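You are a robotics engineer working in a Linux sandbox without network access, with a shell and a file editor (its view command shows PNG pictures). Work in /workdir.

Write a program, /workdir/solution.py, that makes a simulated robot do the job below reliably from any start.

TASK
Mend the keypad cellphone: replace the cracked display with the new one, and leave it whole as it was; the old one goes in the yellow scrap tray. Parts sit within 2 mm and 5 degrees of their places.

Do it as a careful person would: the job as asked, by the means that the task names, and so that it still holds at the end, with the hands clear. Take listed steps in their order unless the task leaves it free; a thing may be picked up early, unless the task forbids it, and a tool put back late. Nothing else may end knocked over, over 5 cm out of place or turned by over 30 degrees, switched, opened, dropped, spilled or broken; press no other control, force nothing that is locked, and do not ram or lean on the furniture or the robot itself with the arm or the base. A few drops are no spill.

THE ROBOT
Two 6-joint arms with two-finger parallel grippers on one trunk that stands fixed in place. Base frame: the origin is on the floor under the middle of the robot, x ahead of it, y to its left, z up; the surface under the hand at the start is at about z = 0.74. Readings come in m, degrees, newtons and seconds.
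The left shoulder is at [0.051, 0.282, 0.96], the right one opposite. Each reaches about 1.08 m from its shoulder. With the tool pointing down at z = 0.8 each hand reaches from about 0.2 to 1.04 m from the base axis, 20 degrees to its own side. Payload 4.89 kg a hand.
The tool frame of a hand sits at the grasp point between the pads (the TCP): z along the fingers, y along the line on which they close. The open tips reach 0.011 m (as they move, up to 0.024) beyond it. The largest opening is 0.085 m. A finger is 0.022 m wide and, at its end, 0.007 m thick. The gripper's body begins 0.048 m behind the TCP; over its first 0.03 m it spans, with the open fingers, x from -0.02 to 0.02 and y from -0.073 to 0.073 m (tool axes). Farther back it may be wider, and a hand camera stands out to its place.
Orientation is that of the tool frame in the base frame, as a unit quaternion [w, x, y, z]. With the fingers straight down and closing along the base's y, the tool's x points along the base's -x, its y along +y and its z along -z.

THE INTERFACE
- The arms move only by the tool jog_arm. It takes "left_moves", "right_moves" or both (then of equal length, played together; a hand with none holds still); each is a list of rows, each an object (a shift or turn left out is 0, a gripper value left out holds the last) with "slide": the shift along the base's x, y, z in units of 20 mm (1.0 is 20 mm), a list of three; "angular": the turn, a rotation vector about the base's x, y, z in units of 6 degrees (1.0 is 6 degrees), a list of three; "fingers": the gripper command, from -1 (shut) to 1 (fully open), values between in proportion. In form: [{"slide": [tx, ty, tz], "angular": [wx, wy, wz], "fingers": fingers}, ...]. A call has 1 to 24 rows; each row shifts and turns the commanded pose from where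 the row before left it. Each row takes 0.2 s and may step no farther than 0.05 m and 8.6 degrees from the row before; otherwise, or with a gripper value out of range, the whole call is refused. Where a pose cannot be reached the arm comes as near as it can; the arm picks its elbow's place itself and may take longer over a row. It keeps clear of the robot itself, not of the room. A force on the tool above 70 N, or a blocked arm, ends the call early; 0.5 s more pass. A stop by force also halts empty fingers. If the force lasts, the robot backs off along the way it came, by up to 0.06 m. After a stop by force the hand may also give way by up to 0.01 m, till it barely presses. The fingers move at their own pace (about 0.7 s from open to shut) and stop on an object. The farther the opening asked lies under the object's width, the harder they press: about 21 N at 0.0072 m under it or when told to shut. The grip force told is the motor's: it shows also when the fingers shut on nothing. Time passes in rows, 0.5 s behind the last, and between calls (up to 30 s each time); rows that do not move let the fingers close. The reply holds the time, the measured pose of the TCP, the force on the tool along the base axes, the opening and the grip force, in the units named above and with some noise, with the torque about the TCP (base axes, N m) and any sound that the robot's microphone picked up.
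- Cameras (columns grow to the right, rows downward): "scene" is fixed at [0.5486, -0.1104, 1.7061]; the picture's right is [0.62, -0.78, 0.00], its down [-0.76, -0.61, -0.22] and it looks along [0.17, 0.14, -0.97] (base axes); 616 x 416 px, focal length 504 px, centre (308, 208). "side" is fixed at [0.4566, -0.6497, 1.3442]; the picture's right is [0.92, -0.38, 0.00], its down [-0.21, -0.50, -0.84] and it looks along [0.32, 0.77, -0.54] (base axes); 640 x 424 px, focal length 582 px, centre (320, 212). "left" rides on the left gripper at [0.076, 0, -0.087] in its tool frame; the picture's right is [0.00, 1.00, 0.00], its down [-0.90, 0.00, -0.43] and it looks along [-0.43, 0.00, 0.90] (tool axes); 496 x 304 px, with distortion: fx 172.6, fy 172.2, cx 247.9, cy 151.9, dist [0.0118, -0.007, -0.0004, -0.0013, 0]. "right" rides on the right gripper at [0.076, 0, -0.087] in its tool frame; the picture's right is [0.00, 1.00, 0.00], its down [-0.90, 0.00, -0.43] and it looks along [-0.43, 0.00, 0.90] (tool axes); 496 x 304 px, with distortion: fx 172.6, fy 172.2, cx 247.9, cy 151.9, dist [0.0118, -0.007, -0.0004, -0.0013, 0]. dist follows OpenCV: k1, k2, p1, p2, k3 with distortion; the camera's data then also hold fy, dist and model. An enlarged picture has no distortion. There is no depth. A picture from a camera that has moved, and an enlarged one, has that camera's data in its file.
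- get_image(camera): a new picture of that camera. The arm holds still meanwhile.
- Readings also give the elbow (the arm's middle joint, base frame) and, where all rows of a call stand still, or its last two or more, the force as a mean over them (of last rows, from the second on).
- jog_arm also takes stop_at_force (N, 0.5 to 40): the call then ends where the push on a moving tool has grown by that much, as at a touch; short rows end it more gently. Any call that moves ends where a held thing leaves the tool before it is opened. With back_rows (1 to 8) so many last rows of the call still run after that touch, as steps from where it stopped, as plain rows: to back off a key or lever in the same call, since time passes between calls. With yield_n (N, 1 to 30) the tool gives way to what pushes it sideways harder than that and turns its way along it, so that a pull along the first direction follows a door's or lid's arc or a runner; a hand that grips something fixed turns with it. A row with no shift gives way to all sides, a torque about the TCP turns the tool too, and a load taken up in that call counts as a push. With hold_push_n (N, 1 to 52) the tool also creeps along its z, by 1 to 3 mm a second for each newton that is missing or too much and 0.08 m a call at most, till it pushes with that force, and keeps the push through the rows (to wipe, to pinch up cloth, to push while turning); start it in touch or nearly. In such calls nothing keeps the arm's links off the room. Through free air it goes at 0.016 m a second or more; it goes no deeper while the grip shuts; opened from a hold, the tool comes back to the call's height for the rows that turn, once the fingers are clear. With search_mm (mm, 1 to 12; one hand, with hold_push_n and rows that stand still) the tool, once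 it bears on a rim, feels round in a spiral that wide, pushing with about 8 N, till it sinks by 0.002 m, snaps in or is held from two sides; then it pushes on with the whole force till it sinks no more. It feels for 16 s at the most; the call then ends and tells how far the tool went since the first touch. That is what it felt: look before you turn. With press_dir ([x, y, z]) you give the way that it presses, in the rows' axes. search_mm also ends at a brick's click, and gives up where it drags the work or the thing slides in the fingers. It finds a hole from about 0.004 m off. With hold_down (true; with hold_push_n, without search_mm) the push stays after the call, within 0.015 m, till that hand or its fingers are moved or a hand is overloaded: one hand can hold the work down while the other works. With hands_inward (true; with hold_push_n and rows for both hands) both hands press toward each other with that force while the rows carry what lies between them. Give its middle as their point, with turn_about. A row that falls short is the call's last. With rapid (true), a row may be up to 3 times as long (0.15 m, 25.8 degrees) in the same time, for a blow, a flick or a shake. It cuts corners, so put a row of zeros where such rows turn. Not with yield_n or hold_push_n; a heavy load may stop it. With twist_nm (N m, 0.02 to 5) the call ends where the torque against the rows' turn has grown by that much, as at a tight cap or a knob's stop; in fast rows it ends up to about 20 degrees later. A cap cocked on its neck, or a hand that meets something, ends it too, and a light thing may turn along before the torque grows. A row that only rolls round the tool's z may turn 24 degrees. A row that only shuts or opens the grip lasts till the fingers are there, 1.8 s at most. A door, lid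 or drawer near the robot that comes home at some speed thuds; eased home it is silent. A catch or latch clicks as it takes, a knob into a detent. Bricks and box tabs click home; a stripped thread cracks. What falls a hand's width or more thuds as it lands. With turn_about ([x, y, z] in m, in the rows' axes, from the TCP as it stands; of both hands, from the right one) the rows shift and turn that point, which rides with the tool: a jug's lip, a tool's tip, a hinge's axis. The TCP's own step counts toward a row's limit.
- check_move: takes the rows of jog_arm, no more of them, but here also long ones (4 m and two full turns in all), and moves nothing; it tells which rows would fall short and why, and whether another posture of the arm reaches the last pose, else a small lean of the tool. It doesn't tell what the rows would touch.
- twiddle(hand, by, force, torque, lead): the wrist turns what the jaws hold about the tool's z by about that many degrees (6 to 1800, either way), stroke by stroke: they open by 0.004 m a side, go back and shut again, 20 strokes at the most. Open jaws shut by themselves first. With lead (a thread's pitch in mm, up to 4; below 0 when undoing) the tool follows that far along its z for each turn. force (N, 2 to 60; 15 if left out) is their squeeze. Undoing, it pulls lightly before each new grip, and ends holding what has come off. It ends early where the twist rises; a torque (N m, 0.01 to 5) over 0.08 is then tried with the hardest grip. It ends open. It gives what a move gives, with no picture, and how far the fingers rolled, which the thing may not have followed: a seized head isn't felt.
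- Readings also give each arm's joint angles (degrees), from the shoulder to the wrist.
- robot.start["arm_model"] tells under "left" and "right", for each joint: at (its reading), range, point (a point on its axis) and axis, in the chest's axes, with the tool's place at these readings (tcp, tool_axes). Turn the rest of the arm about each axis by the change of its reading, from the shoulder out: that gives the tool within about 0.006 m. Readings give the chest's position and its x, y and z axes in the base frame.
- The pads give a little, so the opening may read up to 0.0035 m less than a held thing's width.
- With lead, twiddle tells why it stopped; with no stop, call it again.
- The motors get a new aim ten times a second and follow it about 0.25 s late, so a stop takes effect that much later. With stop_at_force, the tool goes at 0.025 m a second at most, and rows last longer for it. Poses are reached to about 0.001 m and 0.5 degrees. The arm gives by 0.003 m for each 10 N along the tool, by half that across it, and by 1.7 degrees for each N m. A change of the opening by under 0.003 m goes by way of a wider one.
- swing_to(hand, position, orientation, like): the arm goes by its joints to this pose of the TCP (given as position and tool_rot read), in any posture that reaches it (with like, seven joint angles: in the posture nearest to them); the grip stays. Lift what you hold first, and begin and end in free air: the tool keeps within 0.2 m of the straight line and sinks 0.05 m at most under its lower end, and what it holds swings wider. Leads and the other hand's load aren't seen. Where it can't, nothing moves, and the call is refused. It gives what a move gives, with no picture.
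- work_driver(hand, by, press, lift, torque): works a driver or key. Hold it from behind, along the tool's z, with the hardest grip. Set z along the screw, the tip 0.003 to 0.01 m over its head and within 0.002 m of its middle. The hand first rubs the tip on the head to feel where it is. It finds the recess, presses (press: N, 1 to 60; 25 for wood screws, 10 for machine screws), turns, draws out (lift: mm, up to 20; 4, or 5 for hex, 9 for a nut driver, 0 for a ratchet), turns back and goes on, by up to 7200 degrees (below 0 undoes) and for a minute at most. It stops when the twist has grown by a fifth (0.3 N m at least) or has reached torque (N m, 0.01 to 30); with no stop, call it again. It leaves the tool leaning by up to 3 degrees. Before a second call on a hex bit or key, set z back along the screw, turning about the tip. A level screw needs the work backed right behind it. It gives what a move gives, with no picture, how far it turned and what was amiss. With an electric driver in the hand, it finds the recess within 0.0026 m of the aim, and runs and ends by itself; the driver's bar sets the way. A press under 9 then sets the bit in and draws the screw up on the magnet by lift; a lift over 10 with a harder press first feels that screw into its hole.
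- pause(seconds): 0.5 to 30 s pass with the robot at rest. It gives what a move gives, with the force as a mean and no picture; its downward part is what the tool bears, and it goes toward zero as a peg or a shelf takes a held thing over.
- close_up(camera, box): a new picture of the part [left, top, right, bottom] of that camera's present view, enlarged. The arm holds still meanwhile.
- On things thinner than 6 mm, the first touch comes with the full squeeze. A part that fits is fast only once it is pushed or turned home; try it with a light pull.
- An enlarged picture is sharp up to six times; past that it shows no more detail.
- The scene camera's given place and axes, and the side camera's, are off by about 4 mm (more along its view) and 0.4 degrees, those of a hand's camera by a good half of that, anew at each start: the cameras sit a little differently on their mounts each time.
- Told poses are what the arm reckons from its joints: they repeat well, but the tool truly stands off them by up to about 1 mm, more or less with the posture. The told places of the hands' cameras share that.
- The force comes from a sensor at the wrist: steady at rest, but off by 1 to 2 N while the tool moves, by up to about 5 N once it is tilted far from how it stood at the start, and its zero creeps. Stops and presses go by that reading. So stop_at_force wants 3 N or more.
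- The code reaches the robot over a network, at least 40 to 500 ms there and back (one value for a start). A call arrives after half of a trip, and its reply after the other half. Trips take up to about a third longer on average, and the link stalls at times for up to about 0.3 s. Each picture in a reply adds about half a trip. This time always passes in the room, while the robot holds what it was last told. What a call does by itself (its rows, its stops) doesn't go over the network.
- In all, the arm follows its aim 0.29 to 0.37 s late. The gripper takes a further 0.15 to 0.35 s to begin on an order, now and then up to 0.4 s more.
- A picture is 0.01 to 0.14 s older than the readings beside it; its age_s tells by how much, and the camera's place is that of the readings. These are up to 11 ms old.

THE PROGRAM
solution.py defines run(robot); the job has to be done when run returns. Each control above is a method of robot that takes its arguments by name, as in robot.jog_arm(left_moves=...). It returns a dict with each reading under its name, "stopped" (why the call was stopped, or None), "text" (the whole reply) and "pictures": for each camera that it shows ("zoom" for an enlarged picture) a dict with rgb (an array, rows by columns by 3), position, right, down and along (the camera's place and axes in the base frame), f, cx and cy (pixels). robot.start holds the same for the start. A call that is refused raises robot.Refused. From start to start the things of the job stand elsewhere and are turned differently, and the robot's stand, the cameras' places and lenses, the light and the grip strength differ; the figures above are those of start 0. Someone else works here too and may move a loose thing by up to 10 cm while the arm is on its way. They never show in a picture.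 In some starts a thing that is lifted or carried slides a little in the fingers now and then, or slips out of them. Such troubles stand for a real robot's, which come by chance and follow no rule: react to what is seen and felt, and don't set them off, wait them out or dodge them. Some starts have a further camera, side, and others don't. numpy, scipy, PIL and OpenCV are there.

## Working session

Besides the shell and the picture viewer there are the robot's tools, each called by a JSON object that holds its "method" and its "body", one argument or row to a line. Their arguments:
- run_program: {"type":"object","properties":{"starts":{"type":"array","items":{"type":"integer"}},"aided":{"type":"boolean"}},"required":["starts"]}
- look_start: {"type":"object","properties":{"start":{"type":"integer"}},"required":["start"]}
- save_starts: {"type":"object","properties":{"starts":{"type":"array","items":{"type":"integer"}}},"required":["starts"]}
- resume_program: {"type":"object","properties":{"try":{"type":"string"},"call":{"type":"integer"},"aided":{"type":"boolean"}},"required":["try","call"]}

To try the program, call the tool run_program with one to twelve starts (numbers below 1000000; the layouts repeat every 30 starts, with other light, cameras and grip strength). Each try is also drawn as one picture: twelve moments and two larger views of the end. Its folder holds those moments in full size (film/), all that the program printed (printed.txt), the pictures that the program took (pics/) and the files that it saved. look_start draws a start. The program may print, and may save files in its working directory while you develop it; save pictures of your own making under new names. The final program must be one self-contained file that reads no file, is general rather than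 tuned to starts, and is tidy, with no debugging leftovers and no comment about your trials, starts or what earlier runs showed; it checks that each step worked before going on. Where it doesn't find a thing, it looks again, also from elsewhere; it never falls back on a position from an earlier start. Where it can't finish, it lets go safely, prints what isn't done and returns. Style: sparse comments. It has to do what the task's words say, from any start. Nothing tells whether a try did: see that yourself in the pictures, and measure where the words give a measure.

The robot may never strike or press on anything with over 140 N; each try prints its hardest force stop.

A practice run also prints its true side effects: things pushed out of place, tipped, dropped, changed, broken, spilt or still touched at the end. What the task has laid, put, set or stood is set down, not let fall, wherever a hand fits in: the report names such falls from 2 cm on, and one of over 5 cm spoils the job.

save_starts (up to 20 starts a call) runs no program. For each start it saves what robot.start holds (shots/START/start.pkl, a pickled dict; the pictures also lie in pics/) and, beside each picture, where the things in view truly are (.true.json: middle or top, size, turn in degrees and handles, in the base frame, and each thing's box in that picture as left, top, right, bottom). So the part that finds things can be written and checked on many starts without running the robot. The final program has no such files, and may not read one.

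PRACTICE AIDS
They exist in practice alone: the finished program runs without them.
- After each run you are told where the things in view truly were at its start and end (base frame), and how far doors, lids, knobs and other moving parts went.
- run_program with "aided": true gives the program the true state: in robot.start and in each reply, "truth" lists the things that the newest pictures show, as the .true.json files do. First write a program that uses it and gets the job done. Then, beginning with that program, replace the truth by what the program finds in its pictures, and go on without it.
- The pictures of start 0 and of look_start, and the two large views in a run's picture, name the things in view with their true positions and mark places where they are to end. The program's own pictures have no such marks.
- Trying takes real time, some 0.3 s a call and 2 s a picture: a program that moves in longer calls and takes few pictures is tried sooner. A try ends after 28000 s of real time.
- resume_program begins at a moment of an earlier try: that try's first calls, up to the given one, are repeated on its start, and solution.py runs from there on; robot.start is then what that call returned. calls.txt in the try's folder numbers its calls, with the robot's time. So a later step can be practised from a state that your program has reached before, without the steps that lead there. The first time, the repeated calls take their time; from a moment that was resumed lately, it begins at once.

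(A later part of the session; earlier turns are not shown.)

```bash
cd /workdir && cat src/d_arm.py
```

```text
FINGERS_DOWN = np.diag([-1.0, 1.0, -1.0])
ROUGH_MAT_Z = 745.0
OPEN = 85.0
HOVER, SURVEY = 72.0, 160.0


class Trouble(Exception):
    """A step went wrong and may be tried again."""


class Blocked(Exception):
    """The arm ran into something, so the move must not be repeated."""


def finger_reach(width):
    return np.interp(width, [20, 35.6, 43.6, 50.4, 60.5, 70.6, 85.3], [23.8, 22.8, 21.8, 20.8, 18.5, 15.7, 10.7])


def told_camera(picture):
    axes = np.column_stack([picture["right"], picture["down"], picture["along"]])
    return Pose(1000 * np.array(picture["position"]) - ROUGH_MAT_Z * UP, rot=turn(rotvec(axes)))


class Camera:
    def __init__(self, robot, name):
        self.robot, self.name = robot, name
        self.first = robot.start["pictures"].get(name) or robot.get_image(camera=name)["pictures"][name]

    def view(self, picture):
        return View(picture, told_camera(picture))

    def overview(self):
        return self.view(self.robot.get_image(camera=self.name)["pictures"][self.name])

    def zoom(self, part, pose, margin=12):
        box = self.view(self.first).frame(pose(part.box + np.sign(part.box) * [margin, margin, 0]))
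        return box and self.view(self.robot.close_up(camera=self.name, box=box)["pictures"]["zoom"])

    def inspect(self, part, rough):
        """The pose of a part that is about there, or None."""
        view = self.zoom(part, rough, margin=30)
        for guess in view.search(part, rough.at, [part.length / 2 + 25] * 2, count=1, cell=0.8) if view else []:
            return view.recognise(part, guess, slack=5)
        return None

    def find(self, part, centre, half):
        for rough in self.overview().search(part, centre, half):
            pose = self.inspect(part, rough)
            if pose:
                return pose
        return None


class Arm(Camera):
    """One arm with the camera on its hand. A level pose means fingers straight down."""

    def __init__(self, robot, name):
        super().__init__(robot, name)
        self.sign = 1 if name == "left" else -1
        self.mat_z, self.calibrated = ROUGH_MAT_Z, False
        self.held = self.grip = None
        self.read(robot.start)
        self.aim = self.pose
        told = told_camera(self.first)
        self.lever, self.lens_turn = (told.at - self.pose.at) @ told.rot, np.zeros(3)

    def read(self, reply):
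        w, x, y, z = reply[self.name + "_tool_rot"]
        self.pose = Pose(1000 * np.array(reply[self.name + "_position"]) - self.mat_z * UP,
                         rot=Rotation.from_quat([x, y, z, w]).as_matrix() @ FINGERS_DOWN)
        self.width = 1000 * reply[self.name + "_grip_width"]
        self.reply = reply

    def camera_at(self, hand, told_rot):
        return Pose(hand.at + told_rot @ self.lever, rot=told_rot @ turn(self.lens_turn))

    def view(self, picture):
        inner = self.width / 2 - 0.3
        finger = np.vstack([corners([-11.5, 11.5], [inner, inner + 8], [-finger_reach(self.width)]),
                            corners([-11.5, 11.5], [inner, inner + 30], [40])])
        blockers = [finger, finger * [1, -1, 1], corners([-20, 20], [-73, 73], [40, 60])]
        if self.held:
            blockers.append(self.grip(self.held.box))
        told_rot = told_camera(picture).rot
        view = View(picture, self.camera_at(self.pose, told_rot), [self.pose(b) for b in blockers])
        view.hand, view.told_rot = self.pose, told_rot
        return view

    def rows(self, steps):
        return {self.name + "_moves": [{"slide": (s[:3] / 20).tolist(), "angular": (s[3:] / 6).tolist()} for s in steps]}

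    def way_to(self, target):
        return np.r_[target.at - self.aim.at, rotvec(target.rot @ self.aim.rot.T)]

    def jog(self, marks, width=None, guard=None):
        """Pass through offsets from the aim, which the arm takes in tenths. False if it was stopped."""
        marks = np.round([np.zeros(6), *marks, marks[-1]], 1)
        call = self.rows(np.diff(marks, axis=0))
        if width is not None:
            call[self.name + "_moves"][0]["fingers"] = 2 * width / OPEN - 1
        if guard:
            call["stop_at_force"] = guard
        self.read(self.robot.jog_arm(**call))
        way = marks[-1]
        if self.reply["stopped"] and way[:3].any():
            way = way * ((self.pose.at - self.aim.at) @ way[:3] / (way[:3] @ way[:3])).clip(-1, 1)
        self.aim = self.aim.moved(way[:3], way[3:])
        if self.held and (abs(self.width - self.held.width) > 3.5 or "left the tool" in self.reply["text"]):
            lost, self.held = self.held, None
            raise Trouble(f"the {lost.name} is not in the fingers")
        return not self.reply["stopped"]

    def push(self, target, pace=1.0, width=None, guard=None):
        way = self.way_to(target)
        count = int(np.clip(np.ceil(max(np.linalg.norm(way[:3]) / pace, np.linalg.norm(way[3:]) / 8)), 1, 23))
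        return self.jog(np.linspace(0, way, count + 1)[1:], width, guard)

    def resync(self):
        """Keep the reckoned aim within the arm's dead band of where it stands in free air."""
        error = self.way_to(self.pose)
        band = np.array([0.6, 0.6, 0.6, 0.3, 0.3, 0.3])
        change = error - 0.8 * np.clip(error, -band, band)
        self.aim = self.aim.moved(change[:3], change[3:])
        return np.abs(error).max()

    def go(self, target, pace=25, width=None, guard=None):
        """Move through free air."""
        origin = self.pose
        for _ in range(2):
            arrived = self.push(target, pace, width, guard)
            if "leant on" in self.reply["text"] or not (arrived or guard):
                self.push(self.aim.moved(np.clip(origin.at - self.pose.at, -15, 15)), pace=5)
                raise Blocked("the arm was blocked")
            if not arrived:
                raise Trouble("the hand met something on its way down")
            if self.resync() < 1.5:
                return
        raise Trouble("the hand fell short of its place")

    def touch(self, target):
        """Creep toward a pose until contact; returns how far the hand stays above it."""
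        self.push(target, pace=0.7, guard=3)
        return self.pose.z - target.z

    def set_width(self, width):
        self.jog([np.zeros(6)], width)

    def settle(self, target, tolerance):
        """The arm lands anywhere in its dead band, so hop away and back until it lands well."""
        for attempt in range(14):
            error = np.r_[self.pose.at - target.at, rotvec(self.pose.rot @ target.rot.T)]
            off = np.abs(error) > np.array(tolerance) * (1 + attempt / 10)
            if not off.any():
                return
            way = self.way_to(target)
            hop = -np.sign(error) * off * np.array([1.3, 1.3, 0, 0, 0, 0.8]) * (1 + attempt % 3 / 3)
            self.jog([way + hop, way + hop, way])
            self.resync()

    def reaches(self, target):
        return "fall short" not in self.robot.check_move(**self.rows([self.way_to(target)]))["text"]

    def rise(self, z):
        if self.pose.z < z - 2:
            self.go(self.aim.moved((z - self.aim.z) * UP), pace=8)

    def stand_aside(self):
        self.rise(230)
        self.go(Pose([380, 300 * self.sign, 300]), pace=35)

    def feel_mat(self, spot):
        width = 35
        self.go(spot.level(HOVER), width=width)
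        self.go(spot.level(finger_reach(width) + 9), pace=4, guard=6)
        if self.touch(spot.level(finger_reach(width) - 7)) < 1:
            raise Trouble("the mat was not felt")
        error = self.pose.z - finger_reach(self.width)
        self.mat_z += error
        self.aim, self.pose = self.aim.moved(-error * UP), self.pose.moved(-error * UP)
        self.rise(HOVER)

    def calibrate(self, part, pose):
        """Find how the camera sits on the hand from several views of a part; returns the part's pose."""
        views = []
        for ahead, z, yaw in ((20, SURVEY, 0), (0, HOVER, 70), (0, HOVER, -70), (40, HOVER, 0), (0, HOVER, 0)):
            self.go(pose.level(0) * Pose([ahead, 0, z], yaw), width=OPEN)
            views.append(self.zoom(part, pose, margin=18))
        before, mount = (self.lever, self.lens_turn), np.zeros(6)
        spread = np.array([5, 5, 5, 0.3, 0.3, 0.3, 10, 10, 1e-3, 0.2, 0.2, 10])
        for reach in (7, 6, 5, 4, 3, 2, 1.5, 1, 1, 0.8):
            rows, offsets = [], []
            for view in views:
                points, across, offset, _ = view.match(part, pose, reach)
                lens = motion_rows(points, across, view.camera.at) @ np.kron(np.eye(2), view.camera.rot)
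                rows.append(np.hstack([-lens, motion_rows(points, across, pose.at)])[np.isfinite(offset)])
                offsets.append(offset[np.isfinite(offset)])
            drift = np.r_[mount, 0, 0, 0, rotvec(pose.rot @ pose.level(0).rot.T)]
            step = robust_solve(np.vstack(rows), np.concatenate(offsets), reach / 4, drift, spread)
            mount, pose = mount + step[:6], pose.moved(step[6:9], step[9:])
            self.lever, self.lens_turn = before[0] + mount[:3], before[1] + mount[3:]
            for view in views:
                view.camera = self.camera_at(view.hand, view.told_rot)
        log("calibrated", mount, pose, [round(view.support(part, pose), 2) for view in views], self.mat_z)  #DEBUG
        if min(view.support(part, pose) for view in views) < 0.4:
            self.lever, self.lens_turn = before
            raise Trouble("the views of the phone disagree")
        self.calibrated = True
        return pose.level(pose.z)
```

```bash
cd /workdir && cat src/e_job.py; cat src/z_debug.py
```

```text
PHONE_TOP = 36.0
CARRY = 43.0
ATTEMPTS = 6


class Repair:
    def __init__(self, robot):
        self.arms = [Arm(robot, "left"), Arm(robot, "right")]
        self.fixed = [Camera(robot, name) for name in ("scene", "side") if name in robot.start["pictures"]]
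        self.arm = self.taken_from = None
        self.places = {}
        self.snapped = True

    @property
    def phone(self):
        return self.places[BODY].level(PHONE_TOP)

    def seat(self, part):
        return self.phone * part.seat

    # Looking

    def hover(self, pose, ahead=0.0):
        """Bring the hand, or what it holds, over a pose at a height that clears the work."""
        arm, over = self.arm, pose.level(0) * Pose([ahead, 0, 0])
        if arm.held:
            arm.go(over.level(CARRY + arm.held.height) * arm.grip.inverse(), pace=12)
        else:
            arm.rise(HOVER)
            arm.go(over.level(HOVER), width=OPEN)

    def survey_posts(self):
        for shift in ((0, 0, 0), (10, 110, 0), (10, -110, 0), (-70, 0, 0)):
            post = Pose(self.phone.at + shift)
            if not self.arm.reaches(post.level(SURVEY)):
                continue
            if self.arm.held:
                self.hover(post)
            else:
                self.arm.rise(HOVER)
                self.arm.go(post.level(SURVEY), width=OPEN)
            yield self.arm

    def scan(self, part):
        heights = {BODY: [PHONE_TOP], TRAY: [TRAY.height]}.get(part, [part.height + 5, PHONE_TOP - 2])
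        for camera in itertools.chain(self.survey_posts(), self.fixed):
            for z in heights:
                pose = camera.find(part, self.phone.level(z).at, (190, 360))
                if pose:
                    return self.note(part, pose)
        raise Trouble(f"the {part.name} is not to be seen")

    def note(self, part, pose):
        if part.period == 180 and abs(wrap(pose.yaw - self.places.get(part, self.phone).yaw)) > 90:
            pose = pose * Pose(yaw=180)
        self.places[part] = pose
        return pose

    def locate(self, part, slack=0.5):
        """Look closely where a part should be, and search the bench if it is not there."""
        guess = self.phone if part is BODY else self.places.get(part) or self.scan(part)
        for _ in range(4):
            ahead = 42 if part is BODY else 0
            self.engage(guess * Pose([ahead, 0, 0]))
            self.hover(guess, ahead)
            pose = self.arm.zoom(part, guess).recognise(part, guess, slack) or self.arm.inspect(part, guess)
            if pose and pose.gap(guess) < 4 and abs(wrap(pose.yaw - guess.yaw)) < 4:
                return self.note(part, pose)
            guess = self.note(part, pose) if pose else self.scan(part)
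        raise Trouble(f"the {part.name} can't be made out")

    def free_spots(self, part):
        for arm in self.survey_posts():
            spots = [s for s in arm.overview().free_spots(part, self.phone) if self.in_reach(s)]
            if spots:
                return spots
        raise Trouble(f"there is no room for the {part.name}")

    def check_grip(self):
        """See how the held part lies in the fingers."""
        arm, part = self.arm, self.arm.held
        arm.held = None
        view = arm.zoom(part, arm.pose * arm.grip)
        arm.held = part
        for slid, pitch in itertools.product((0, 8, -8), (0, 12, -12)):
            pose = view.recognise(part, arm.pose * arm.grip.moved([slid, 0, 0], [0, pitch, 0]), slack=1 + abs(pitch))
            if pose:
                arm.grip = arm.pose.inverse() * pose
                return
        raise Trouble(f"the {part.name} can't be made out in the fingers")

    def on_phone(self, part):
        offset = (self.phone.inverse() * self.places[part]).at
        return abs(offset[0]) < 70 and abs(offset[1]) < 25 + part.width / 2

    def seated(self, part):
        error = self.seat(part).inverse() * self.places[part]
        log("seat error", part.name, error)  #DEBUG
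        return np.linalg.norm(error.at[:2]) < 1.3 and error.z < 1.0 and max(abs(error.yaw), error.tilt) < 1.8

    # Handling

    def in_reach(self, pose):
        return self.arm.reaches(pose.level(HOVER).moved([8, -8 * self.arm.sign, 0]))

    def engage(self, *poses):
        """Change arms if the one at work can't reach these poses."""
        if all(map(self.in_reach, poses)):
            return
        if self.arm.held or not self.arm.calibrated:
            raise Trouble("the place is out of reach")
        self.arm.stand_aside()
        self.arm = self.arms[self.arm is self.arms[0]]
        self.prepare_arm()

    def prepare_arm(self):
        model = FASCIA if self.snapped else BODY
        self.arm.go(self.phone.level(SURVEY), pace=35, width=OPEN)
        self.places[BODY] = self.locate(model, slack=5)
        if not self.arm.calibrated:
            self.arm.feel_mat(self.free_spots(BRACKET)[0])
            self.places[BODY] = self.places[model] = self.arm.calibrate(model, self.phone)

    def pick(self, part, destination):
        self.engage(self.places.get(part) or self.scan(part), destination)
        pose = self.locate(part)
        arm, flat = self.arm, pose.level(pose.z) if pose.tilt < 4 else pose
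        grasp = flat * Pose((finger_reach(part.width) - part.grip_depth) * UP)
        above = grasp * Pose((part.grip_depth + 2.5) * UP)
        arm.set_width(part.width + 6)
        arm.go(above, pace=4, guard=6)
        arm.settle(above, (0.7, 0.3, 1, 1, 1, 0.3))
        if arm.touch(grasp) > 1.2 and arm.touch(grasp) > 1.2:
            raise Trouble(f"the fingers don't get down beside the {part.name}")
        arm.set_width(part.width - 10)
        arm.held, arm.grip, self.taken_from = part, arm.pose.inverse() * pose, pose
        self.snapped = False
        if not arm.push(arm.aim.moved(7 * UP), guard=30):
            arm.held = None
            arm.set_width(part.width + 6)
            raise Trouble(f"the {part.name} is stuck")
        arm.rise(CARRY + part.height - arm.grip.z)

    def lower(self, place, clearance, tolerance=None):
        """Lower the held part until it touches; returns how far it stays above its place."""
        arm = self.arm
        hand = place * arm.grip.inverse()
        above = hand.moved(clearance * UP)
        arm.go(above, pace=3, guard=5)
        if tolerance:
            arm.settle(above, tolerance)
        return arm.touch(hand.moved(-5 * UP)) - 5

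    def release(self):
        arm, part = self.arm, self.arm.held
        self.places[part], arm.held = arm.pose * arm.grip, None
        arm.set_width(part.width + 6)
        arm.push(arm.aim.moved(8 * UP), pace=2)
        arm.rise(HOVER)

    def lay(self, place):
        self.hover(place)
        self.check_grip()
        height = self.lower(place, 5)
        if height < -4:
            self.arm.touch(self.arm.aim.moved(-12 * UP))
        self.release()

    def recover(self):
        """Put a held part back where it was taken, and get the hand clear."""
        arm = self.arm
        if arm.held:
            with contextlib.suppress(Trouble):
                arm.rise(HOVER)
                self.hover(self.taken_from)
                self.lower(self.taken_from, 8)
        if arm.held:
            self.release()
        arm.rise(HOVER)

    # Steps

    def find_phone(self):
        sightings = (camera.find(FASCIA, (650, 0, PHONE_TOP), (400, 500)) for camera in self.fixed + self.arms)
        pose = next(filter(None, sightings), None)
        if not pose:
            for arm in self.arms:
                arm.stand_aside()
            raise Trouble("the phone is not to be seen")
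        self.places[BODY] = self.places[FASCIA] = pose.level(PHONE_TOP)
        self.arm, idle = self.arms if pose.at[1] > 50 else self.arms[::-1]
        idle.stand_aside()
        self.prepare_arm()

    def expect_inside(self, part):
        if part not in self.places:
            self.locate(BODY)
            self.places[part] = self.seat(part)

    def take_off(self, part):
        self.expect_inside(part)
        spot = self.free_spots(part)[0]
        self.pick(part, spot)
        self.lay(spot)
        self.locate(part)
        if self.on_phone(part):
            raise Trouble(f"the {part.name} is still on the phone")

    def scrap(self, part):
        self.expect_inside(part)
        tray = self.scan(TRAY)
        self.pick(part, tray)
        tray = self.locate(TRAY, slack=2)
        self.lay(tray.level(tray.z - 18 + part.height))
        offset = (tray.inverse() * self.locate(part)).at
        if abs(offset[0]) > 35 or abs(offset[1]) > 25 or offset[2] > -5:
            raise Trouble(f"the {part.name} is not in the tray")

    def put_on(self, part):
        self.pick(part, self.phone * Pose([42, 0, 0]))
        arm = self.arm
        for shift in ((0, 0, 0), (0, 0, 0), (0.5, 0, 0), (-0.5, 0, 0)):
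            self.locate(BODY)
            self.hover(self.seat(part))
            self.check_grip()
            height = self.lower(self.seat(part) * Pose(shift), 4.5, (0.2, 0.2, 1, 1, 1, 20 / part.length))
            log("height", part.name, height)  #DEBUG
            if height < 1.0:
                break
            arm.rise(CARRY + part.height - arm.grip.z)
        if part is FASCIA:
            arm.push(arm.aim.moved(-4 * UP))
            arm.push(arm.aim.moved(3.5 * UP))
        self.release()
        self.places[part] = self.seat(part)
        self.locate(part, slack=3)
        if not self.seated(part):
            raise Trouble(f"the {part.name} does not sit in its place")

    def persist(self, step, *parts):
        for _ in range(ATTEMPTS):
            try:
                step(*parts)
                return True
            except (Trouble, Blocked) as trouble:
                print(f"Trouble: {trouble}.")
                with contextlib.suppress(Trouble, Blocked):
                    self.recover()
                if isinstance(trouble, Blocked):
                    break
        return False


def run(robot):
    job = Repair(robot)
    steps = [("find the phone", job.find_phone),
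             ("take the fascia off", job.take_off, FASCIA),
             ("take the bracket off", job.take_off, BRACKET),
             ("put the cracked display in the tray", job.scrap, OLD),
             ("fit the new display", job.put_on, NEW),
             ("refit the bracket", job.put_on, BRACKET),
             ("refit the fascia", job.put_on, FASCIA)]
    while steps and job.persist(*steps[0][1:]):
        steps.pop(0)
    if job.arm:
        job.arm.rise(230)
    print("Not done: " + "; ".join(step[0] for step in steps) + "." if steps else "The phone is mended.")


import builtins, pickle, functools, os
np.set_printoptions(precision=2, suppress=True, linewidth=220)
LOG = open("log.txt", "w")
STATE = dict(depth=0, call=0, views=[], truth={})
Pose.__repr__ = lambda s: "<%s r%s>" % (s.at, rotvec(s.rot))
Part.__repr__ = lambda s: s.name
def log(*a): builtins.print("%4d" % STATE["call"], " " * STATE["depth"], *a, file=LOG, flush=True)
def print(*a): builtins.print("[%d]" % STATE["call"], *a); log("PRINT", *a)
def traced(cls, *names):
    for name in names:
        def make(f, name):
            def g(self, *a, **k):
                log(name, *a); STATE["depth"] += 1
                try: r = f(self, *a, **k)
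                finally: STATE["depth"] -= 1
                if r is not None: log(name, "->", r)
                if name in ("check_grip", "pick"): log("grip", self.arm.grip)
                return r
            return g
        if hasattr(cls, name): setattr(cls, name, make(getattr(cls, name), name))
traced(Repair, "scan", "locate", "free_spots", "check_grip", "prepare_arm", "pick", "lower", "release", "lay", "recover", "find_phone", "take_off", "scrap", "put_on", "ease_in", "review", "press_home")
traced(Arm, "settle", "feel_mat")
_init, _rec = View.__init__, View.recognise
def init(self, picture, camera, blockers=()):
    _init(self, picture, camera, blockers); self.raw = picture["rgb"]; self.args = (picture, blockers)
def rec(self, part, guess, slack=0.5):
    r = _rec(self, part, guess, slack); p = r or self.fit(part, guess, slack)
    STATE["views"].append(dict(call=STATE["call"], part=part.name, pic=self.args[0], blockers=self.args[1], cam=(self.camera.at, self.camera.rot), guess=(guess.at, guess.rot), pose=(p.at, p.rot), slack=slack, ok=bool(r)))
    log("view", len(STATE["views"]) - 1, part.name, "OK" if r else "NO", "support %.2f" % self.support(part, p), p)
    return r
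View.__init__, View.recognise = init, rec
class Spy:
    def __init__(s, robot): s.r, s.start, s.Refused = robot, robot.start, robot.Refused; s.truth(robot.start)
    def truth(s, r):
        for t in r.get("truth", []):
            if "centre" not in t or "cloth" in t["name"] or "leaflet" in t["name"]: continue
            now = (t["centre"], t["yaw"] + 90, t["tilt"])
            if STATE["truth"].get(t["name"]) != now: log("TRUE", t["name"], *now)
            STATE["truth"][t["name"]] = now
    def __getattr__(s, name):
        def f(**k):
            r = getattr(s.r, name)(**k); STATE["call"] += 1
            if name == "jog_arm":
                h = "left" if "left_moves" in k else "right"; w, x, y, z = r[h + "_tool_rot"]
                extra = [l[:150] for l in r["text"].split("\n") if not l.startswith(("left_", "right_", "chest", "clock", "left joints", "right joints"))]
                log("   .", h[0], r["clock"], np.array(r[h + "_position"]) * 1000, rotvec(Rotation.from_quat([x, y, z, w]).as_matrix() @ FINGERS_DOWN), "f", r[h + "_force"], "w", r[h + "_grip_width"], r[h + "_finger_force"], *extra)
            s.truth(r)
            return r
        return f
_run = run
def run(robot):
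    try: _run(Spy(robot))
    finally: pickle.dump(STATE["views"], open("views.pkl", "wb"))
```

```bash
cd /workdir && ls runs | tail -8; grep -v "   \. " runs/018_start13/log.txt | cut -c1-200 | head -150
```

```text
014_start26
015_start21
015_start26
016_start1
017_start1
017_start13
018_start1
018_start13
   0  TRUE keypad [0.577, 0.025, 0.778] 0.0 0
   0  TRUE new display [0.57, 0.145, 0.756] 0.0 0
   0  TRUE display bracket [0.631, 0.025, 0.777] 0.0 0
   0  TRUE phone fascia [0.605, 0.025, 0.777] 0.0 0
   0  TRUE cracked display [0.631, 0.025, 0.776] 0.0 0
   0  TRUE yellow scrap tray [0.605, -0.178, 0.757] 0.0 0
   0  TRUE clamped keypad phone [0.613, 0.025, 0.761] 0.0 0
   0  TRUE grey repair mat [0.615, 0.025, 0.747] 0.0 0
   0  find_phone
   2   view 0 fascia OK support 1.00 <[607.32  28.47  40.08] r[ 1.95 -0.96 -0.23]>
   3   prepare_arm
   4    locate fascia
   7     view 1 fascia OK support 1.00 <[610.51  28.29  39.06] r[ 0.05 -0.05  0.3 ]>
   7    locate -> <[610.51  28.29  39.06] r[ 0.05 -0.05  0.3 ]>
   7    free_spots bracket
  14    free_spots -> [<[637.05 -73.57   5.2 ] r[0.  0.  0.3]>, <[575.06 -73.9    5.2 ] r[0.  0.  0.3]>, <[643.51 216.47   5.2 ] r[0.  0.  0.3]>, <[728.76 -17.08   5.2 ] r[0.  0.  0.3]>]
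  14    feel_mat <[637.05 -73.57   5.2 ] r[0.  0.  0.3]>
  17     TRUE display bracket [0.631, 0.025, 0.776] 0.0 0
  18     TRUE display bracket [0.631, 0.025, 0.777] 0.0 0
  28    calibrated [-2.62 -4.86 -0.18  0.3  -0.33  0.17] <[605.33  24.48  36.  ] r[-0.1   0.1   0.02]> [np.float64(1.0), np.float64(1.0), np.float64(0.99), np.float64(1.0), np.float64(1.0)] 745.774358
  28  take_off fascia
  28   free_spots fascia
  33   free_spots -> [<[605.38 -75.52   9.  ] r[0.   0.   0.02]>, <[663.24 238.5    9.  ] r[0.   0.   0.02]>]
  33   pick fascia <[605.38 -75.52   9.  ] r[0.   0.   0.02]>
  35    locate fascia
  38     view 2 fascia OK support 1.00 <[605.48  24.74  36.02] r[-0.04  0.2   0.02]>
  38    locate -> <[605.48  24.74  36.02] r[-0.04  0.2   0.02]>
  40    settle <[605.48  24.74  59.38] r[0.   0.   0.02]> (0.7, 0.3, 1, 1, 1, 0.3)
  42    TRUE clamped keypad phone [0.612, 0.025, 0.761] 0.0 0
  43    TRUE phone fascia [0.605, 0.025, 0.784] 0.0 0
  43    TRUE clamped keypad phone [0.613, 0.025, 0.761] 0.0 0
  44    TRUE phone fascia [0.605, 0.025, 0.794] 0.0 0
  44   grip <[  0.43   0.13 -14.5 ] r[0.3  0.43 0.13]>
  44   lay <[605.38 -75.52   9.  ] r[0.   0.   0.02]>
  45    TRUE phone fascia [0.605, -0.075, 0.793] 0.0 0
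  45    check_grip
  46     view 3 fascia OK support 0.97 <[605.31 -74.99  51.55] r[-0.08 -0.07  0.01]>
  46    grip <[  0.29   0.2  -14.88] r[0.26 0.39 0.12]>
  46    lower <[605.38 -75.52   9.  ] r[0.   0.   0.02]> 5
  47     TRUE phone fascia [0.606, -0.075, 0.756] 0.0 0
  48     TRUE phone fascia [0.606, -0.075, 0.751] 0.0 0
  48    lower -> -0.35107744411979525
  48    release
  49     TRUE phone fascia [0.606, -0.075, 0.75] 0.0 0
  51   locate fascia
  54    view 4 fascia OK support 1.00 <[605.71 -75.85   8.81] r[-0.13  0.2  -0.02]>
  54   locate -> <[605.71 -75.85   8.81] r[-0.13  0.2  -0.02]>
  54  take_off bracket
  54   locate phone
  57    view 5 phone OK support 1.00 <[605.18  24.57  36.88] r[0.   0.01 0.03]>
  57   locate -> <[605.18  24.57  36.88] r[0.   0.01 0.03]>
  57   free_spots bracket
  63   free_spots -> [<[637.1  210.58   5.2 ] r[0.   0.   0.03]>, <[693.08 236.61   5.2 ] r[0.   0.   0.03]>, <[ 703.28 -179.39    5.2 ] r[0.   0.   0.03]>]
  63   pick bracket <[637.1  210.58   5.2 ] r[0.   0.   0.03]>
  65    locate bracket
  68     view 6 bracket OK support 0.97 <[631.45  24.72  33.41] r[-0.04  0.24  0.08]>
  68    locate -> <[631.45  24.72  33.41] r[-0.04  0.24  0.08]>
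  70    settle <[631.45  24.72  57.78] r[0.   0.   0.08]> (0.7, 0.3, 1, 1, 1, 0.3)
  74    TRUE display bracket [0.631, 0.025, 0.784] 0.0 0
  75    TRUE display bracket [0.631, 0.025, 0.792] 0.0 0
  75   grip <[  0.21  -0.18 -17.82] r[-0.04  0.36 -0.38]>
  75   lay <[637.1  210.58   5.2 ] r[0.   0.   0.03]>
  76    TRUE display bracket [0.636, 0.211, 0.792] 0.0 0
  76    check_grip
  77     view 7 bracket OK support 1.00 <[636.47 210.86  48.1 ] r[ 0.15 -0.21  0.07]>
  77    grip <[  0.13   0.19 -17.83] r[-0.08  0.25 -0.28]>
  77    lower <[637.1  210.58   5.2 ] r[0.   0.   0.03]> 5
  78     TRUE display bracket [0.637, 0.211, 0.754] 0.0 0
  79     TRUE display bracket [0.637, 0.211, 0.749] 0.0 0
  79    lower -> 0.09718535656406146
  79    release
  82   locate bracket
  85    view 8 bracket OK support 1.00 <[637.58 210.37   5.16] r[0.05 0.01 0.11]>
  85   locate -> <[637.58 210.37   5.16] r[0.05 0.01 0.11]>
  85  scrap cracked display
  85   locate phone
  88    view 9 phone OK support 1.00 <[605.45  24.55  36.87] r[-0.02  0.17  0.03]>
  88   locate -> <[605.45  24.55  36.87] r[-0.02  0.17  0.03]>
  88   scan scrap tray
  92    view 10 scrap tray OK support 0.90 <[ 606.49 -183.38   18.82] r[ 1.19 -0.7   0.78]>
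  92   scan -> <[ 606.49 -183.38   18.82] r[ 1.19 -0.7   0.78]>
  92   pick cracked display <[ 606.49 -183.38   18.82] r[ 1.19 -0.7   0.78]>
  94    locate cracked display
  97     view 11 cracked display OK support 0.87 <[631.27  24.53  32.1 ] r[-0.04  0.04  0.02]>
  97    locate -> <[631.27  24.53  32.1 ] r[-0.04  0.04  0.02]>
  99    settle <[631.27  24.53  57.44] r[0.   0.   0.02]> (0.7, 0.3, 1, 1, 1, 0.3)
 104    TRUE cracked display [0.631, 0.025, 0.783] 0.0 0
 105    TRUE cracked display [0.631, 0.025, 0.791] 0.0 0
 105   grip <[  0.34  -0.05 -19.42] r[-0.26 -0.19  0.02]>
 105   locate scrap tray
 107    TRUE cracked display [0.606, -0.183, 0.791] 0.0 0
 108    view 12 scrap tray OK support 0.80 <[ 607.96 -178.36   20.25] r[0.35 1.88 0.45]>
 110    TRUE cracked display [0.608, -0.177, 0.791] 0.0 0
 111    TRUE cracked display [0.608, -0.178, 0.791] 0.0 0
 111    view 13 scrap tray OK support 0.83 <[ 607.78 -178.62   20.44] r[-0.42  1.84 -0.28]>
 111   locate -> <[ 607.78 -178.62   20.44] r[-0.42  1.84 -0.28]>
 111   lay <[ 607.78 -178.62    6.44] r[ 0.    0.   -0.28]>
 112    TRUE cracked display [0.607, -0.178, 0.791] 0.0 0
 112    check_grip
 113     view 14 cracked display OK support 0.78 <[ 607.23 -178.69   47.6 ] r[-0.2   0.24 -0.05]>
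 113    grip <[  0.35   0.17 -19.03] r[-0.32 -0.1   0.06]>
 113    lower <[ 607.78 -178.62    6.44] r[ 0.    0.   -0.28]> 5
 114     TRUE cracked display [0.608, -0.178, 0.755] 0.0 0
 115     TRUE cracked display [0.608, -0.178, 0.752] 0.0 0
 115    lower -> 2.1564405207655675
 115    release
 118   locate cracked display
 121    view 15 cracked display OK support 0.94 <[ 607.49 -178.69    8.71] r[ 0.09  0.15 -0.13]>
 121   locate -> <[ 607.49 -178.69    8.71] r[ 0.09  0.15 -0.13]>
 121  put_on new display
 121   pick new display <[647.45  24.57  36.  ] r[0.   0.   0.03]>
 121    scan new display
 125     view 16 new display OK support 1.00 <[570.24 144.5   12.  ] r[-0.09  0.09  0.  ]>
 125    scan -> <[570.24 144.5   12.  ] r[-0.09  0.09  0.  ]>
 127    locate new display
 130     view 17 new display OK support 1.00 <[570.32 144.43  12.2 ] r[-0.08  0.02  0.01]>
 130    locate -> <[570.32 144.43  12.2 ] r[-0.08  0.02  0.01]>
 132    settle <[570.32 144.43  37.54] r[0.   0.   0.01]> (0.7, 0.3, 1, 1, 1, 0.3)
 137    TRUE new display [0.57, 0.145, 0.757] 0.0 2
 138    TRUE new display [0.57, 0.145, 0.763] 0.0 2
 139    TRUE new display [0.57, 0.145, 0.791] 0.0 2
 139   grip <[ -0.05  -0.19 -18.33] r[0.15 0.25 0.13]>
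 139   locate phone
 141    TRUE new display [0.647, 0.025, 0.792] 0.0 2
 142    view 18 phone OK support 1.00 <[605.12  24.49  36.87] r[0.   0.23 0.03]>
 142   locate -> <[605.12  24.49  36.87] r[0.   0.23 0.03]>
 143   TRUE new display [0.631, 0.025, 0.791] 0.0 2
 143   check_grip
 144    view 19 new display OK support 1.00 <[631.47  24.87  47.59] r[ 1.29  0.05 -0.13]>
 144   grip <[  0.24   0.15 -17.74] r[ 1.52  0.16 -0.02]>
 144   lower <[631.12  24.51  32.  ] r[0.   0.   0.03]> 4.5 (0.2, 0.2, 1, 1, 1, 0.425531914893617)
 145    TRUE new display [0.631, 0.025, 0.781] 0.0 0
 145    settle <[630.84  24.83  54.23] r[-1.52 -0.16  0.05]> (0.2, 0.2, 1, 1, 1, 0.425531914893617)
 146     TRUE new display [0.631, 0.025, 0.78] 0.0 0
 148    TRUE new display [0.631, 0.025, 0.778] 0.0 0
 148   lower -> 1.9933757978556486
 148   height new display 1.9933757978556486
 149   TRUE new display [0.631, 0.025, 0.79] 0.0 0
 149   locate phone
 151    TRUE new display [0.646, 0.025, 0.791] 0.0 0
 152    TRUE new display [0.646, 0.025, 0.79] 0.0 0
 152    view 20 phone OK support 1.00 <[605.28  24.84  36.75] r[0.01 0.21 0.01]>
 152   locate -> <[605.28  24.84  36.75] r[0.01 0.21 0.01]>
 153   TRUE new display [0.631, 0.026, 0.791] 0.0 0
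 153   check_grip
 154    view 21 new display OK support 1.00 <[631.39  25.04  47.04] r[ 0.17 -0.1   0.27]>
 154   grip <[  0.19   0.09 -17.69] r[1.66 0.24 0.04]>
 154   lower <[631.28  24.84  32.  ] r[0.   0.   0.01]> 4.5 (0.2, 0.2, 1, 1, 1, 0.425531914893617)
 155    TRUE new display [0.631, 0.026, 0.78] 0.0 0
 155    settle <[631.02  25.26  54.19] r[-1.66 -0.24 -0.03]> (0.2, 0.2, 1, 1, 1, 0.425531914893617)
```

View /workdir/start0/pics/000_scene.png

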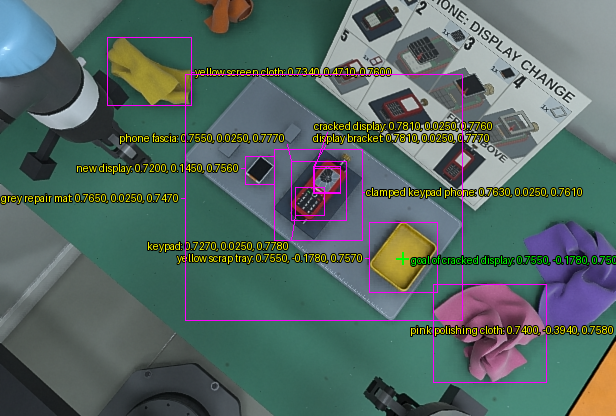

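```bash
cd /workdir && awk '$1>=130 && $1<=150' runs/018_start13/log.txt | cut -c1-220; ls pics | head -80
```

```text
 130     view 17 new display OK support 1.00 <[570.32 144.43  12.2 ] r[-0.08  0.02  0.01]>
 130    locate -> <[570.32 144.43  12.2 ] r[-0.08  0.02  0.01]>
 131       . r 175.2 [570.3 144.6 817.9] [-0.23 -0.23 -0.11] f [-0.3, -0.5, 0.4] w 0.0416 0.1
 132       . r 178.0 [570.4 144.9 783.5] [-0.23 -0.23 -0.11] f [-0.2, 0.6, 0.4] w 0.0416 0.1
 132    settle <[570.32 144.43  37.54] r[0.   0.   0.01]> (0.7, 0.3, 1, 1, 1, 0.3)
 133        . r 179.6 [571.3 144.  783.2] [ 0.23  0.23 -0.11] f [-0.6, -0.3, -0.1] w 0.0416 0.2
 134        . r 181.2 [569.6 144.  783.6] [ 0.23  0.23 -0.11] f [-0.5, 0.4, -0.3] w 0.0416 0.0
 135        . r 182.7 [570.1 144.5 783.5] [ 0.23  0.23 -0.11] f [0.1, 0.1, -0.4] w 0.0416 0.0
 136       . r 185.7 [570.3 144.8 777.1] [-0.23 -0.23 -0.11] f [-0.3, -0.3, 0.3] w 0.0416 0.0
 137       . r 187.3 [570.3 144.7 776.3] [-0.23 -0.23 -0.11] f [-0.5, -0.2, 0.3] w 0.0347 20.7
 137    TRUE new display [0.57, 0.145, 0.757] 0.0 2
 138       . r 189.9 [570.2 145.  783.2] [-0.23 -0.23 -0.11] f [-0.3, -0.2, 0.0] w 0.0347 20.6
 138    TRUE new display [0.57, 0.145, 0.763] 0.0 2
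 139       . r 191.7 [570.2 144.8 810.7] [-0.23 -0.11 -0.11] f [0.3, 0.2, -0.1] w 0.0347 21.0
 139    TRUE new display [0.57, 0.145, 0.791] 0.0 2
 139   grip <[ -0.05  -0.19 -18.33] r[0.15 0.25 0.13]>
 139   locate phone
 141       . r 195.2 [647.2  24.5 811.4] [-0.23 -0.23 -0.11] f [-0.5, 0.6, -0.4] w 0.0347 21.1
 141    TRUE new display [0.647, 0.025, 0.792] 0.0 2
 142    view 18 phone OK support 1.00 <[605.12  24.49  36.87] r[0.   0.23 0.03]>
 142   locate -> <[605.12  24.49  36.87] r[0.   0.23 0.03]>
 143      . r 196.8 [631.2  24.8 811.1] [-0.23 -0.11 -0.11] f [0.5, -0.4, -0.5] w 0.0347 20.3
 143   TRUE new display [0.631, 0.025, 0.791] 0.0 2
 143   check_grip
 144    view 19 new display OK support 1.00 <[631.47  24.87  47.59] r[ 1.29  0.05 -0.13]>
 144   grip <[  0.24   0.15 -17.74] r[ 1.52  0.16 -0.02]>
 144   lower <[631.12  24.51  32.  ] r[0.   0.   0.03]> 4.5 (0.2, 0.2, 1, 1, 1, 0.425531914893617)
 145       . r 198.8 [631.2  25.  800.1] [-1.49 -0.34  0.23] f [-0.5, 0.3, 0.2] w 0.0347 20.7
 145    TRUE new display [0.631, 0.025, 0.781] 0.0 0
 145    settle <[630.84  24.83  54.23] r[-1.52 -0.16  0.05]> (0.2, 0.2, 1, 1, 1, 0.425531914893617)
 146        . r 200.4 [631.2  25.  800. ] [-1.49 -0.34  0.23] f [-0.2, 0.3, 0.2] w 0.0347 20.7
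 146     TRUE new display [0.631, 0.025, 0.78] 0.0 0
 147        . r 202.0 [631.   24.9 799.8] [-1.49 -0.34  0.23] f [-0.8, 0.2, 0.0] w 0.0347 21.1
 148       . r 203.9 [631.3  24.6 797.5] [-1.49 -0.34  0.23] f [0.1, -0.3, 0.8] w 0.0347 20.7 stopped in row 6 (right hand): the force on the tool changed by as much as was asked; the commanded pose now lies on the row's
 148    TRUE new display [0.631, 0.025, 0.778] 0.0 0
 148   lower -> 1.9933757978556486
 148   height new display 1.9933757978556486
 149      . r 205.4 [631.1  24.7 810. ] [-1.49 -0.34  0.23] f [0.0, 0.5, -0.2] w 0.0347 20.7
 149   TRUE new display [0.631, 0.025, 0.79] 0.0 0
 149   locate phone
m1.png
m2.png
mount21.pkl
mount26.pkl
```

```bash
cd /workdir && awk '$1>=172' runs/018_start13/log.txt | cut -c1-200
```

```text
 172    view 25 new display OK support 1.00 <[631.53  24.71  46.88] r[ 0.14  0.04 -0.22]>
 172   grip <[  0.16   0.1  -17.65] r[1.75 0.28 0.01]>
 172   lower <[630.95  24.45  32.  ] r[0.   0.   0.04]> 4.5 (0.2, 0.2, 1, 1, 1, 0.425531914893617)
 173       . r 231.6 [631.5  25.1 800.3] [-1.6  -0.23 -0.23] f [-0.1, -0.5, 0.6] w 0.0347 20.7
 173    TRUE new display [0.631, 0.025, 0.781] 0.0 0
 173    settle <[630.71  24.88  54.15] r[-1.74 -0.28  0.03]> (0.2, 0.2, 1, 1, 1, 0.425531914893617)
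 174        . r 233.2 [630.   24.6 800. ] [-1.6  -0.23  0.23] f [-0.2, 0.0, 0.1] w 0.0347 20.7
 174     TRUE new display [0.63, 0.025, 0.78] 0.0 0
 175        . r 234.8 [630.5  25.2 800.2] [-1.6  -0.23  0.23] f [-0.3, 0.1, -0.3] w 0.0347 20.3
 175     TRUE new display [0.631, 0.025, 0.78] 0.0 0
 176        . r 236.3 [630.5  24.7 800.2] [-1.6  -0.23  0.23] f [-0.4, -0.2, -0.2] w 0.0347 20.6
 177       . r 238.5 [630.9  24.8 797.5] [-1.6  -0.23  0.23] f [-0.1, -0.8, 0.9] w 0.0347 20.8 stopped in row 7 (right hand): the force on the tool changed by as much as was asked; the commanded pose 
 177    TRUE new display [0.631, 0.025, 0.778] 0.0 0
 177   lower -> 2.078908965458851
 177   height new display 2.078908965458851
 178      . r 239.9 [630.6  24.7 810.5] [-1.95  0.11 -0.23] f [-0.3, -0.1, -0.3] w 0.0347 20.7
 178   TRUE new display [0.63, 0.025, 0.791] 0.0 0
 178   release
 179       . r 241.5 [630.7  24.9 810.5] [-1.95  0.11 -0.23] f [-0.5, 0.0, -0.4] w 0.0412 0.1
 179    TRUE new display [0.631, 0.025, 0.776] 0.0 0
 180       . r 243.2 [630.8  24.8 818. ] [-1.95  0.11 -0.23] f [-0.1, 0.6, -0.4] w 0.0412 0.0
 180   locate new display
 182       . r 245.3 [631.9  24.7 817.9] [ 0.11  0.   -0.23] f [0.3, -0.2, -0.6] w 0.0851 0.0
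 183    view 26 new display OK support 1.00 <[631.58  24.73  32.42] r[-0.1   0.16  0.25]>
 183   locate -> <[631.58  24.73  32.42] r[-0.1   0.16  0.25]>
 183   seat error new display <[0.13 0.28 0.42] r[-0.1   0.16  0.21]>
 183  put_on bracket
 183   pick bracket <[647.45  24.46  36.  ] r[0.   0.   0.04]>
 185    locate bracket
 187        . r 248.5 [637.4 210.4 817.8] [-0.23  0.11  0.34] f [0.2, -0.4, -0.3] w 0.0851 0.0
 187     TRUE display bracket [0.692, 0.217, 0.749] 0.0 0
 188     view 27 bracket NO support 0.05 <[645.3  212.48   5.13] r[ 0.14  0.11 -0.11]>
 189     view 28 bracket NO support 0.54 <[688.72 212.75   8.41] r[  4.21 -28.29 -95.74]>
 189     scan bracket
 191         . r 252.2 [605.6  24.3 905.3] [-0.11  0.11  0.34] f [0.1, 0.5, -0.3] w 0.0851 0.0
 193      view 29 bracket OK support 1.00 <[692.99 216.94   4.42] r[-0.14  0.21 -0.43]>
 193     scan -> <[692.99 216.94   4.42] r[-0.14  0.21 -0.43]>
 195        . r 257.0 [692.6 216.8 818. ] [-0.23  0.11 -0.23] f [0.2, -0.3, -0.2] w 0.0851 0.1
 196     view 30 bracket OK support 1.00 <[692.88 216.85   5.06] r[-0.12 -0.02 -0.47]>
 196    locate -> <[692.88 216.85   5.06] r[-0.12 -0.02 -0.47]>
 197       . r 259.1 [692.7 216.7 818. ] [-0.23  0.11 -0.23] f [0.4, -0.2, 0.1] w 0.0492 0.0
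 198       . r 262.2 [693.  216.6 775.1] [-0.23  0.11 -0.69] f [-0.1, 0.2, 0.3] w 0.0492 0.1
 198    settle <[692.88 216.85  29.44] r[ 0.    0.   -0.47]> (0.7, 0.3, 1, 1, 1, 0.3)
 199       . r 265.4 [693.  216.9 767.5] [-0.23  0.11 -0.69] f [0.0, -0.3, 0.4] w 0.0492 0.0
 200       . r 267.0 [692.9 216.8 767.8] [ 0.23 -0.23 -0.69] f [0.1, -0.5, 0.7] w 0.0428 19.6
 200    TRUE display bracket [0.692, 0.217, 0.749] -1.0 0
 201       . r 269.4 [692.8 216.8 774.8] [ 0.23 -0.23 -0.69] f [-0.4, 0.1, -0.3] w 0.0428 19.8
 201    TRUE display bracket [0.692, 0.217, 0.756] -1.0 0
 202       . r 271.4 [692.7 216.7 810.6] [ 0.23 -0.23 -0.69] f [0.3, 0.2, -0.4] w 0.0428 19.5
 202    TRUE display bracket [0.692, 0.218, 0.791] -1.0 0
 202   grip <[ -0.09  -0.02 -16.96] r[-0.35  0.21  0.21]>
 202   locate phone
 203    TRUE display bracket [0.692, 0.217, 0.791] -1.0 0
 204       . r 275.9 [647.5  25.1 810.9] [ 0.   -0.11 -0.34] f [0.0, 0.1, 0.1] w 0.0428 19.5
 204    TRUE display bracket [0.647, 0.026, 0.792] 0.0 0
 205    view 31 phone OK support 1.00 <[605.43  24.67  36.82] r[-0.    0.23  0.03]>
 205   locate -> <[605.43  24.67  36.82] r[-0.    0.23  0.03]>
 206      . r 277.6 [631.3  24.5 811.2] [ 0.46 -0.34 -0.23] f [-0.1, 0.3, 0.1] w 0.0428 19.2
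 206   TRUE display bracket [0.631, 0.025, 0.792] 0.0 0
 206   check_grip
 207    view 32 bracket OK support 0.94 <[631.69  24.81  48.38] r[ 0.26 -0.41  0.04]>
 207   grip <[  0.28   0.17 -17.05] r[-0.2  -0.06  0.27]>
 207   lower <[631.43  24.69  33.2 ] r[0.   0.   0.03]> 4.5 (0.2, 0.2, 1, 1, 1, 0.36363636363636365)
 208       . r 279.7 [631.4  24.4 799.9] [ 0.    0.   -0.23] f [0.2, -0.4, -0.2] w 0.0428 18.5
 208    TRUE display bracket [0.631, 0.025, 0.781] 0.0 0
 208    settle <[631.17  24.46  54.75] r[ 0.2   0.06 -0.24]> (0.2, 0.2, 1, 1, 1, 0.36363636363636365)
 209        . r 281.3 [631.4  24.4 799.9] [ 0.   -0.11 -0.34] f [-0.3, 0.4, -0.2] w 0.0428 19.7
 210        . r 282.9 [631.2  24.3 801. ] [ 0.   -0.11 -0.34] f [-0.4, -0.4, -0.5] w 0.0428 19.4
 210     TRUE display bracket [0.631, 0.025, 0.782] 0.0 0
 211       . r 285.6 [631.1  24.5 795.8] [ 0.    0.   -0.34] f [0.4, -0.2, 0.5] w 0.0428 19.0 stopped in row 10 (right hand): the force on the tool changed by as much as was asked; the commanded pose 
 211    TRUE display bracket [0.631, 0.025, 0.777] 0.0 0
 211   lower -> -0.22591603566995389
 211   height bracket -0.22591603566995389
 211   release
 212       . r 287.1 [631.   24.5 795.8] [ 0.    0.   -0.23] f [0.4, -0.3, 0.0] w 0.0492 0.1
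 213       . r 288.9 [631.   24.6 803.9] [ 0.    0.   -0.34] f [-0.2, 0.3, -0.3] w 0.0492 0.1
 214       . r 290.3 [630.9  24.5 817.7] [ 0.   -0.11 -0.23] f [0.1, -0.2, -0.6] w 0.0492 0.1
 214   locate bracket
 216       . r 292.3 [630.8  24.5 817.6] [0.   0.   0.23] f [-0.4, -0.3, -0.2] w 0.0851 0.0
 217    view 33 bracket OK support 0.90 <[630.87  24.62  33.29] r[-0.08  0.44  0.  ]>
 217   locate -> <[630.87  24.62  33.29] r[-0.08  0.44  0.  ]>
 217   seat error bracket <[-0.57 -0.06  0.09] r[-0.08  0.44 -0.03]>
 217  put_on fascia
 217   pick fascia <[647.43  24.7   36.  ] r[0.   0.   0.03]>
 219    locate fascia
 221        . r 294.9 [606.  -75.7 817.8] [ 0.11 -0.11  0.23] f [-0.2, 0.7, 0.1] w 0.0851 0.0
 222     view 34 fascia OK support 1.00 <[605.74 -75.68   8.89] r[-0.12  0.22 -0.01]>
 222    locate -> <[605.74 -75.68   8.89] r[-0.12  0.22 -0.01]>
 223       . r 297.0 [606.  -75.7 817.7] [0.   0.   0.23] f [-0.3, 0.3, -0.2] w 0.0559 0.0
 224       . r 300.0 [605.8 -75.7 778.2] [0.   0.   0.23] f [0.2, -0.1, 0.1] w 0.0559 0.1
 224    settle <[605.74 -75.68  32.25] r[ 0.    0.   -0.01]> (0.7, 0.3, 1, 1, 1, 0.3)
 225       . r 303.6 [605.5 -75.8 769.4] [ 0.    0.   -0.23] f [0.1, -0.2, 0.1] w 0.0559 0.1
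 226       . r 305.2 [605.5 -75.8 769.4] [ 0.    0.   -0.23] f [-0.3, 0.1, 0.2] w 0.0499 20.2
 226    TRUE phone fascia [0.606, -0.075, 0.751] 0.0 0
 227       . r 307.5 [605.4 -75.7 775.9] [ 0.    0.   -0.23] f [0.0, -0.3, -0.4] w 0.0499 19.7
 227    TRUE phone fascia [0.606, -0.075, 0.757] 0.0 0
 228       . r 309.5 [605.5 -75.4 812.3] [ 0.    0.   -0.23] f [0.1, 0.0, -1.0] w 0.0499 20.2
 228    TRUE phone fascia [0.605, -0.075, 0.794] 0.0 0
 228   grip <[  0.24   0.12 -14.74] r[-0.12  0.22  0.22]>
 228   locate phone
 230       . r 312.6 [647.2  24.7 812.4] [ 0.34 -0.34 -0.34] f [-0.1, -0.4, -0.8] w 0.0499 20.0
 230    TRUE phone fascia [0.647, 0.025, 0.794] 0.0 0
 231    view 35 phone OK support 1.00 <[605.54  24.77  36.75] r[0.01 0.35 0.03]>
 231   locate -> <[605.54  24.77  36.75] r[0.01 0.35 0.03]>
 232      . r 314.7 [605.1  24.3 812.2] [ 0.34 -0.34 -0.34] f [-0.2, -0.1, -0.6] w 0.0499 20.3
 232   TRUE phone fascia [0.605, 0.025, 0.794] 0.0 0
 232   check_grip
 233    view 36 fascia OK support 0.99 <[605.55  24.59  51.79] r[ 0.11  0.26 -0.17]>
 233   grip <[  0.36   0.2  -14.64] r[-0.23  0.6   0.17]>
 233   lower <[605.54  24.77  36.  ] r[0.   0.   0.03]> 4.5 (0.2, 0.2, 1, 1, 1, 0.1724137931034483)
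 234       . r 316.7 [605.4  24.4 801.2] [ 0.34 -0.23 -0.34] f [0.2, 0.1, 0.1] w 0.0499 20.4
 234    TRUE phone fascia [0.605, 0.025, 0.783] 0.0 0
 234    settle <[605.02  24.51  55.14] r[ 0.23 -0.6  -0.14]> (0.2, 0.2, 1, 1, 1, 0.1724137931034483)
 235        . r 318.3 [605.5  24.5 801.1] [ 0.34 -0.34 -0.11] f [0.4, 0.1, 0.1] w 0.0499 20.5
 236        . r 319.9 [605.5  24.5 801.1] [ 0.34 -0.34 -0.11] f [0.3, -0.3, -0.6] w 0.0499 20.3
 237        . r 321.5 [605.6  24.4 801.1] [ 0.34 -0.34 -0.11] f [-0.2, 0.2, 0.1] w 0.0499 20.5
 237     TRUE phone fascia [0.606, 0.025, 0.783] 0.0 0
 238        . r 323.1 [605.1  24.6 801. ] [ 0.   -0.57 -0.11] f [-0.2, -0.4, 0.2] w 0.0499 20.5
 238     TRUE phone fascia [0.605, 0.025, 0.782] 0.0 1
 239       . r 325.7 [604.9  24.5 796.1] [ 0.11 -0.46 -0.11] f [0.9, 0.4, -1.8] w 0.0499 20.5 heard: snap stopped in row 10 (right hand): the force on the tool changed by as much as was asked; the com
 239    TRUE phone fascia [0.605, 0.025, 0.777] 0.0 0
 239   lower -> -0.31291989878846493
 239   height fascia -0.31291989878846493
 240      . r 327.5 [604.9  24.5 796.1] [ 0.   -0.46 -0.11] f [-0.9, -1.0, 6.2] w 0.0499 20.1
 241      . r 329.4 [604.9  24.5 796.1] [ 0.11 -0.46 -0.11] f [1.4, 0.4, -0.3] w 0.0499 19.5
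 241   release
 242       . r 330.7 [604.8  24.4 796.1] [ 0.46 -0.8  -0.11] f [-0.1, 0.0, 0.3] w 0.0564 0.1
 243       . r 332.5 [605.1  24.5 804.5] [ 0.46 -0.8  -0.11] f [-0.2, -0.4, -0.8] w 0.0564 0.0
 244       . r 333.9 [605.2  24.5 818.1] [ 0.46 -0.8  -0.11] f [0.0, -0.4, -0.2] w 0.0564 0.2
 244   locate fascia
 246       . r 335.2 [605.1  24.5 817.9] [-0.23 -0.23 -0.11] f [-0.6, -0.2, -0.1] w 0.0851 0.0
 247    view 37 fascia OK support 1.00 <[605.47  24.8   35.97] r[-0.17  0.26  0.02]>
 247   locate -> <[605.47  24.8   35.97] r[-0.17  0.26  0.02]>
 247   seat error fascia <[-0.07  0.03 -0.03] r[-0.17  0.26 -0.01]>
 248     . r 340.4 [605.1  24.4 976.5] [-0.23 -0.23 -0.11] f [0.2, -0.2, -0.1] w 0.0851 0.0
 248  PRINT The phone is mended.
```

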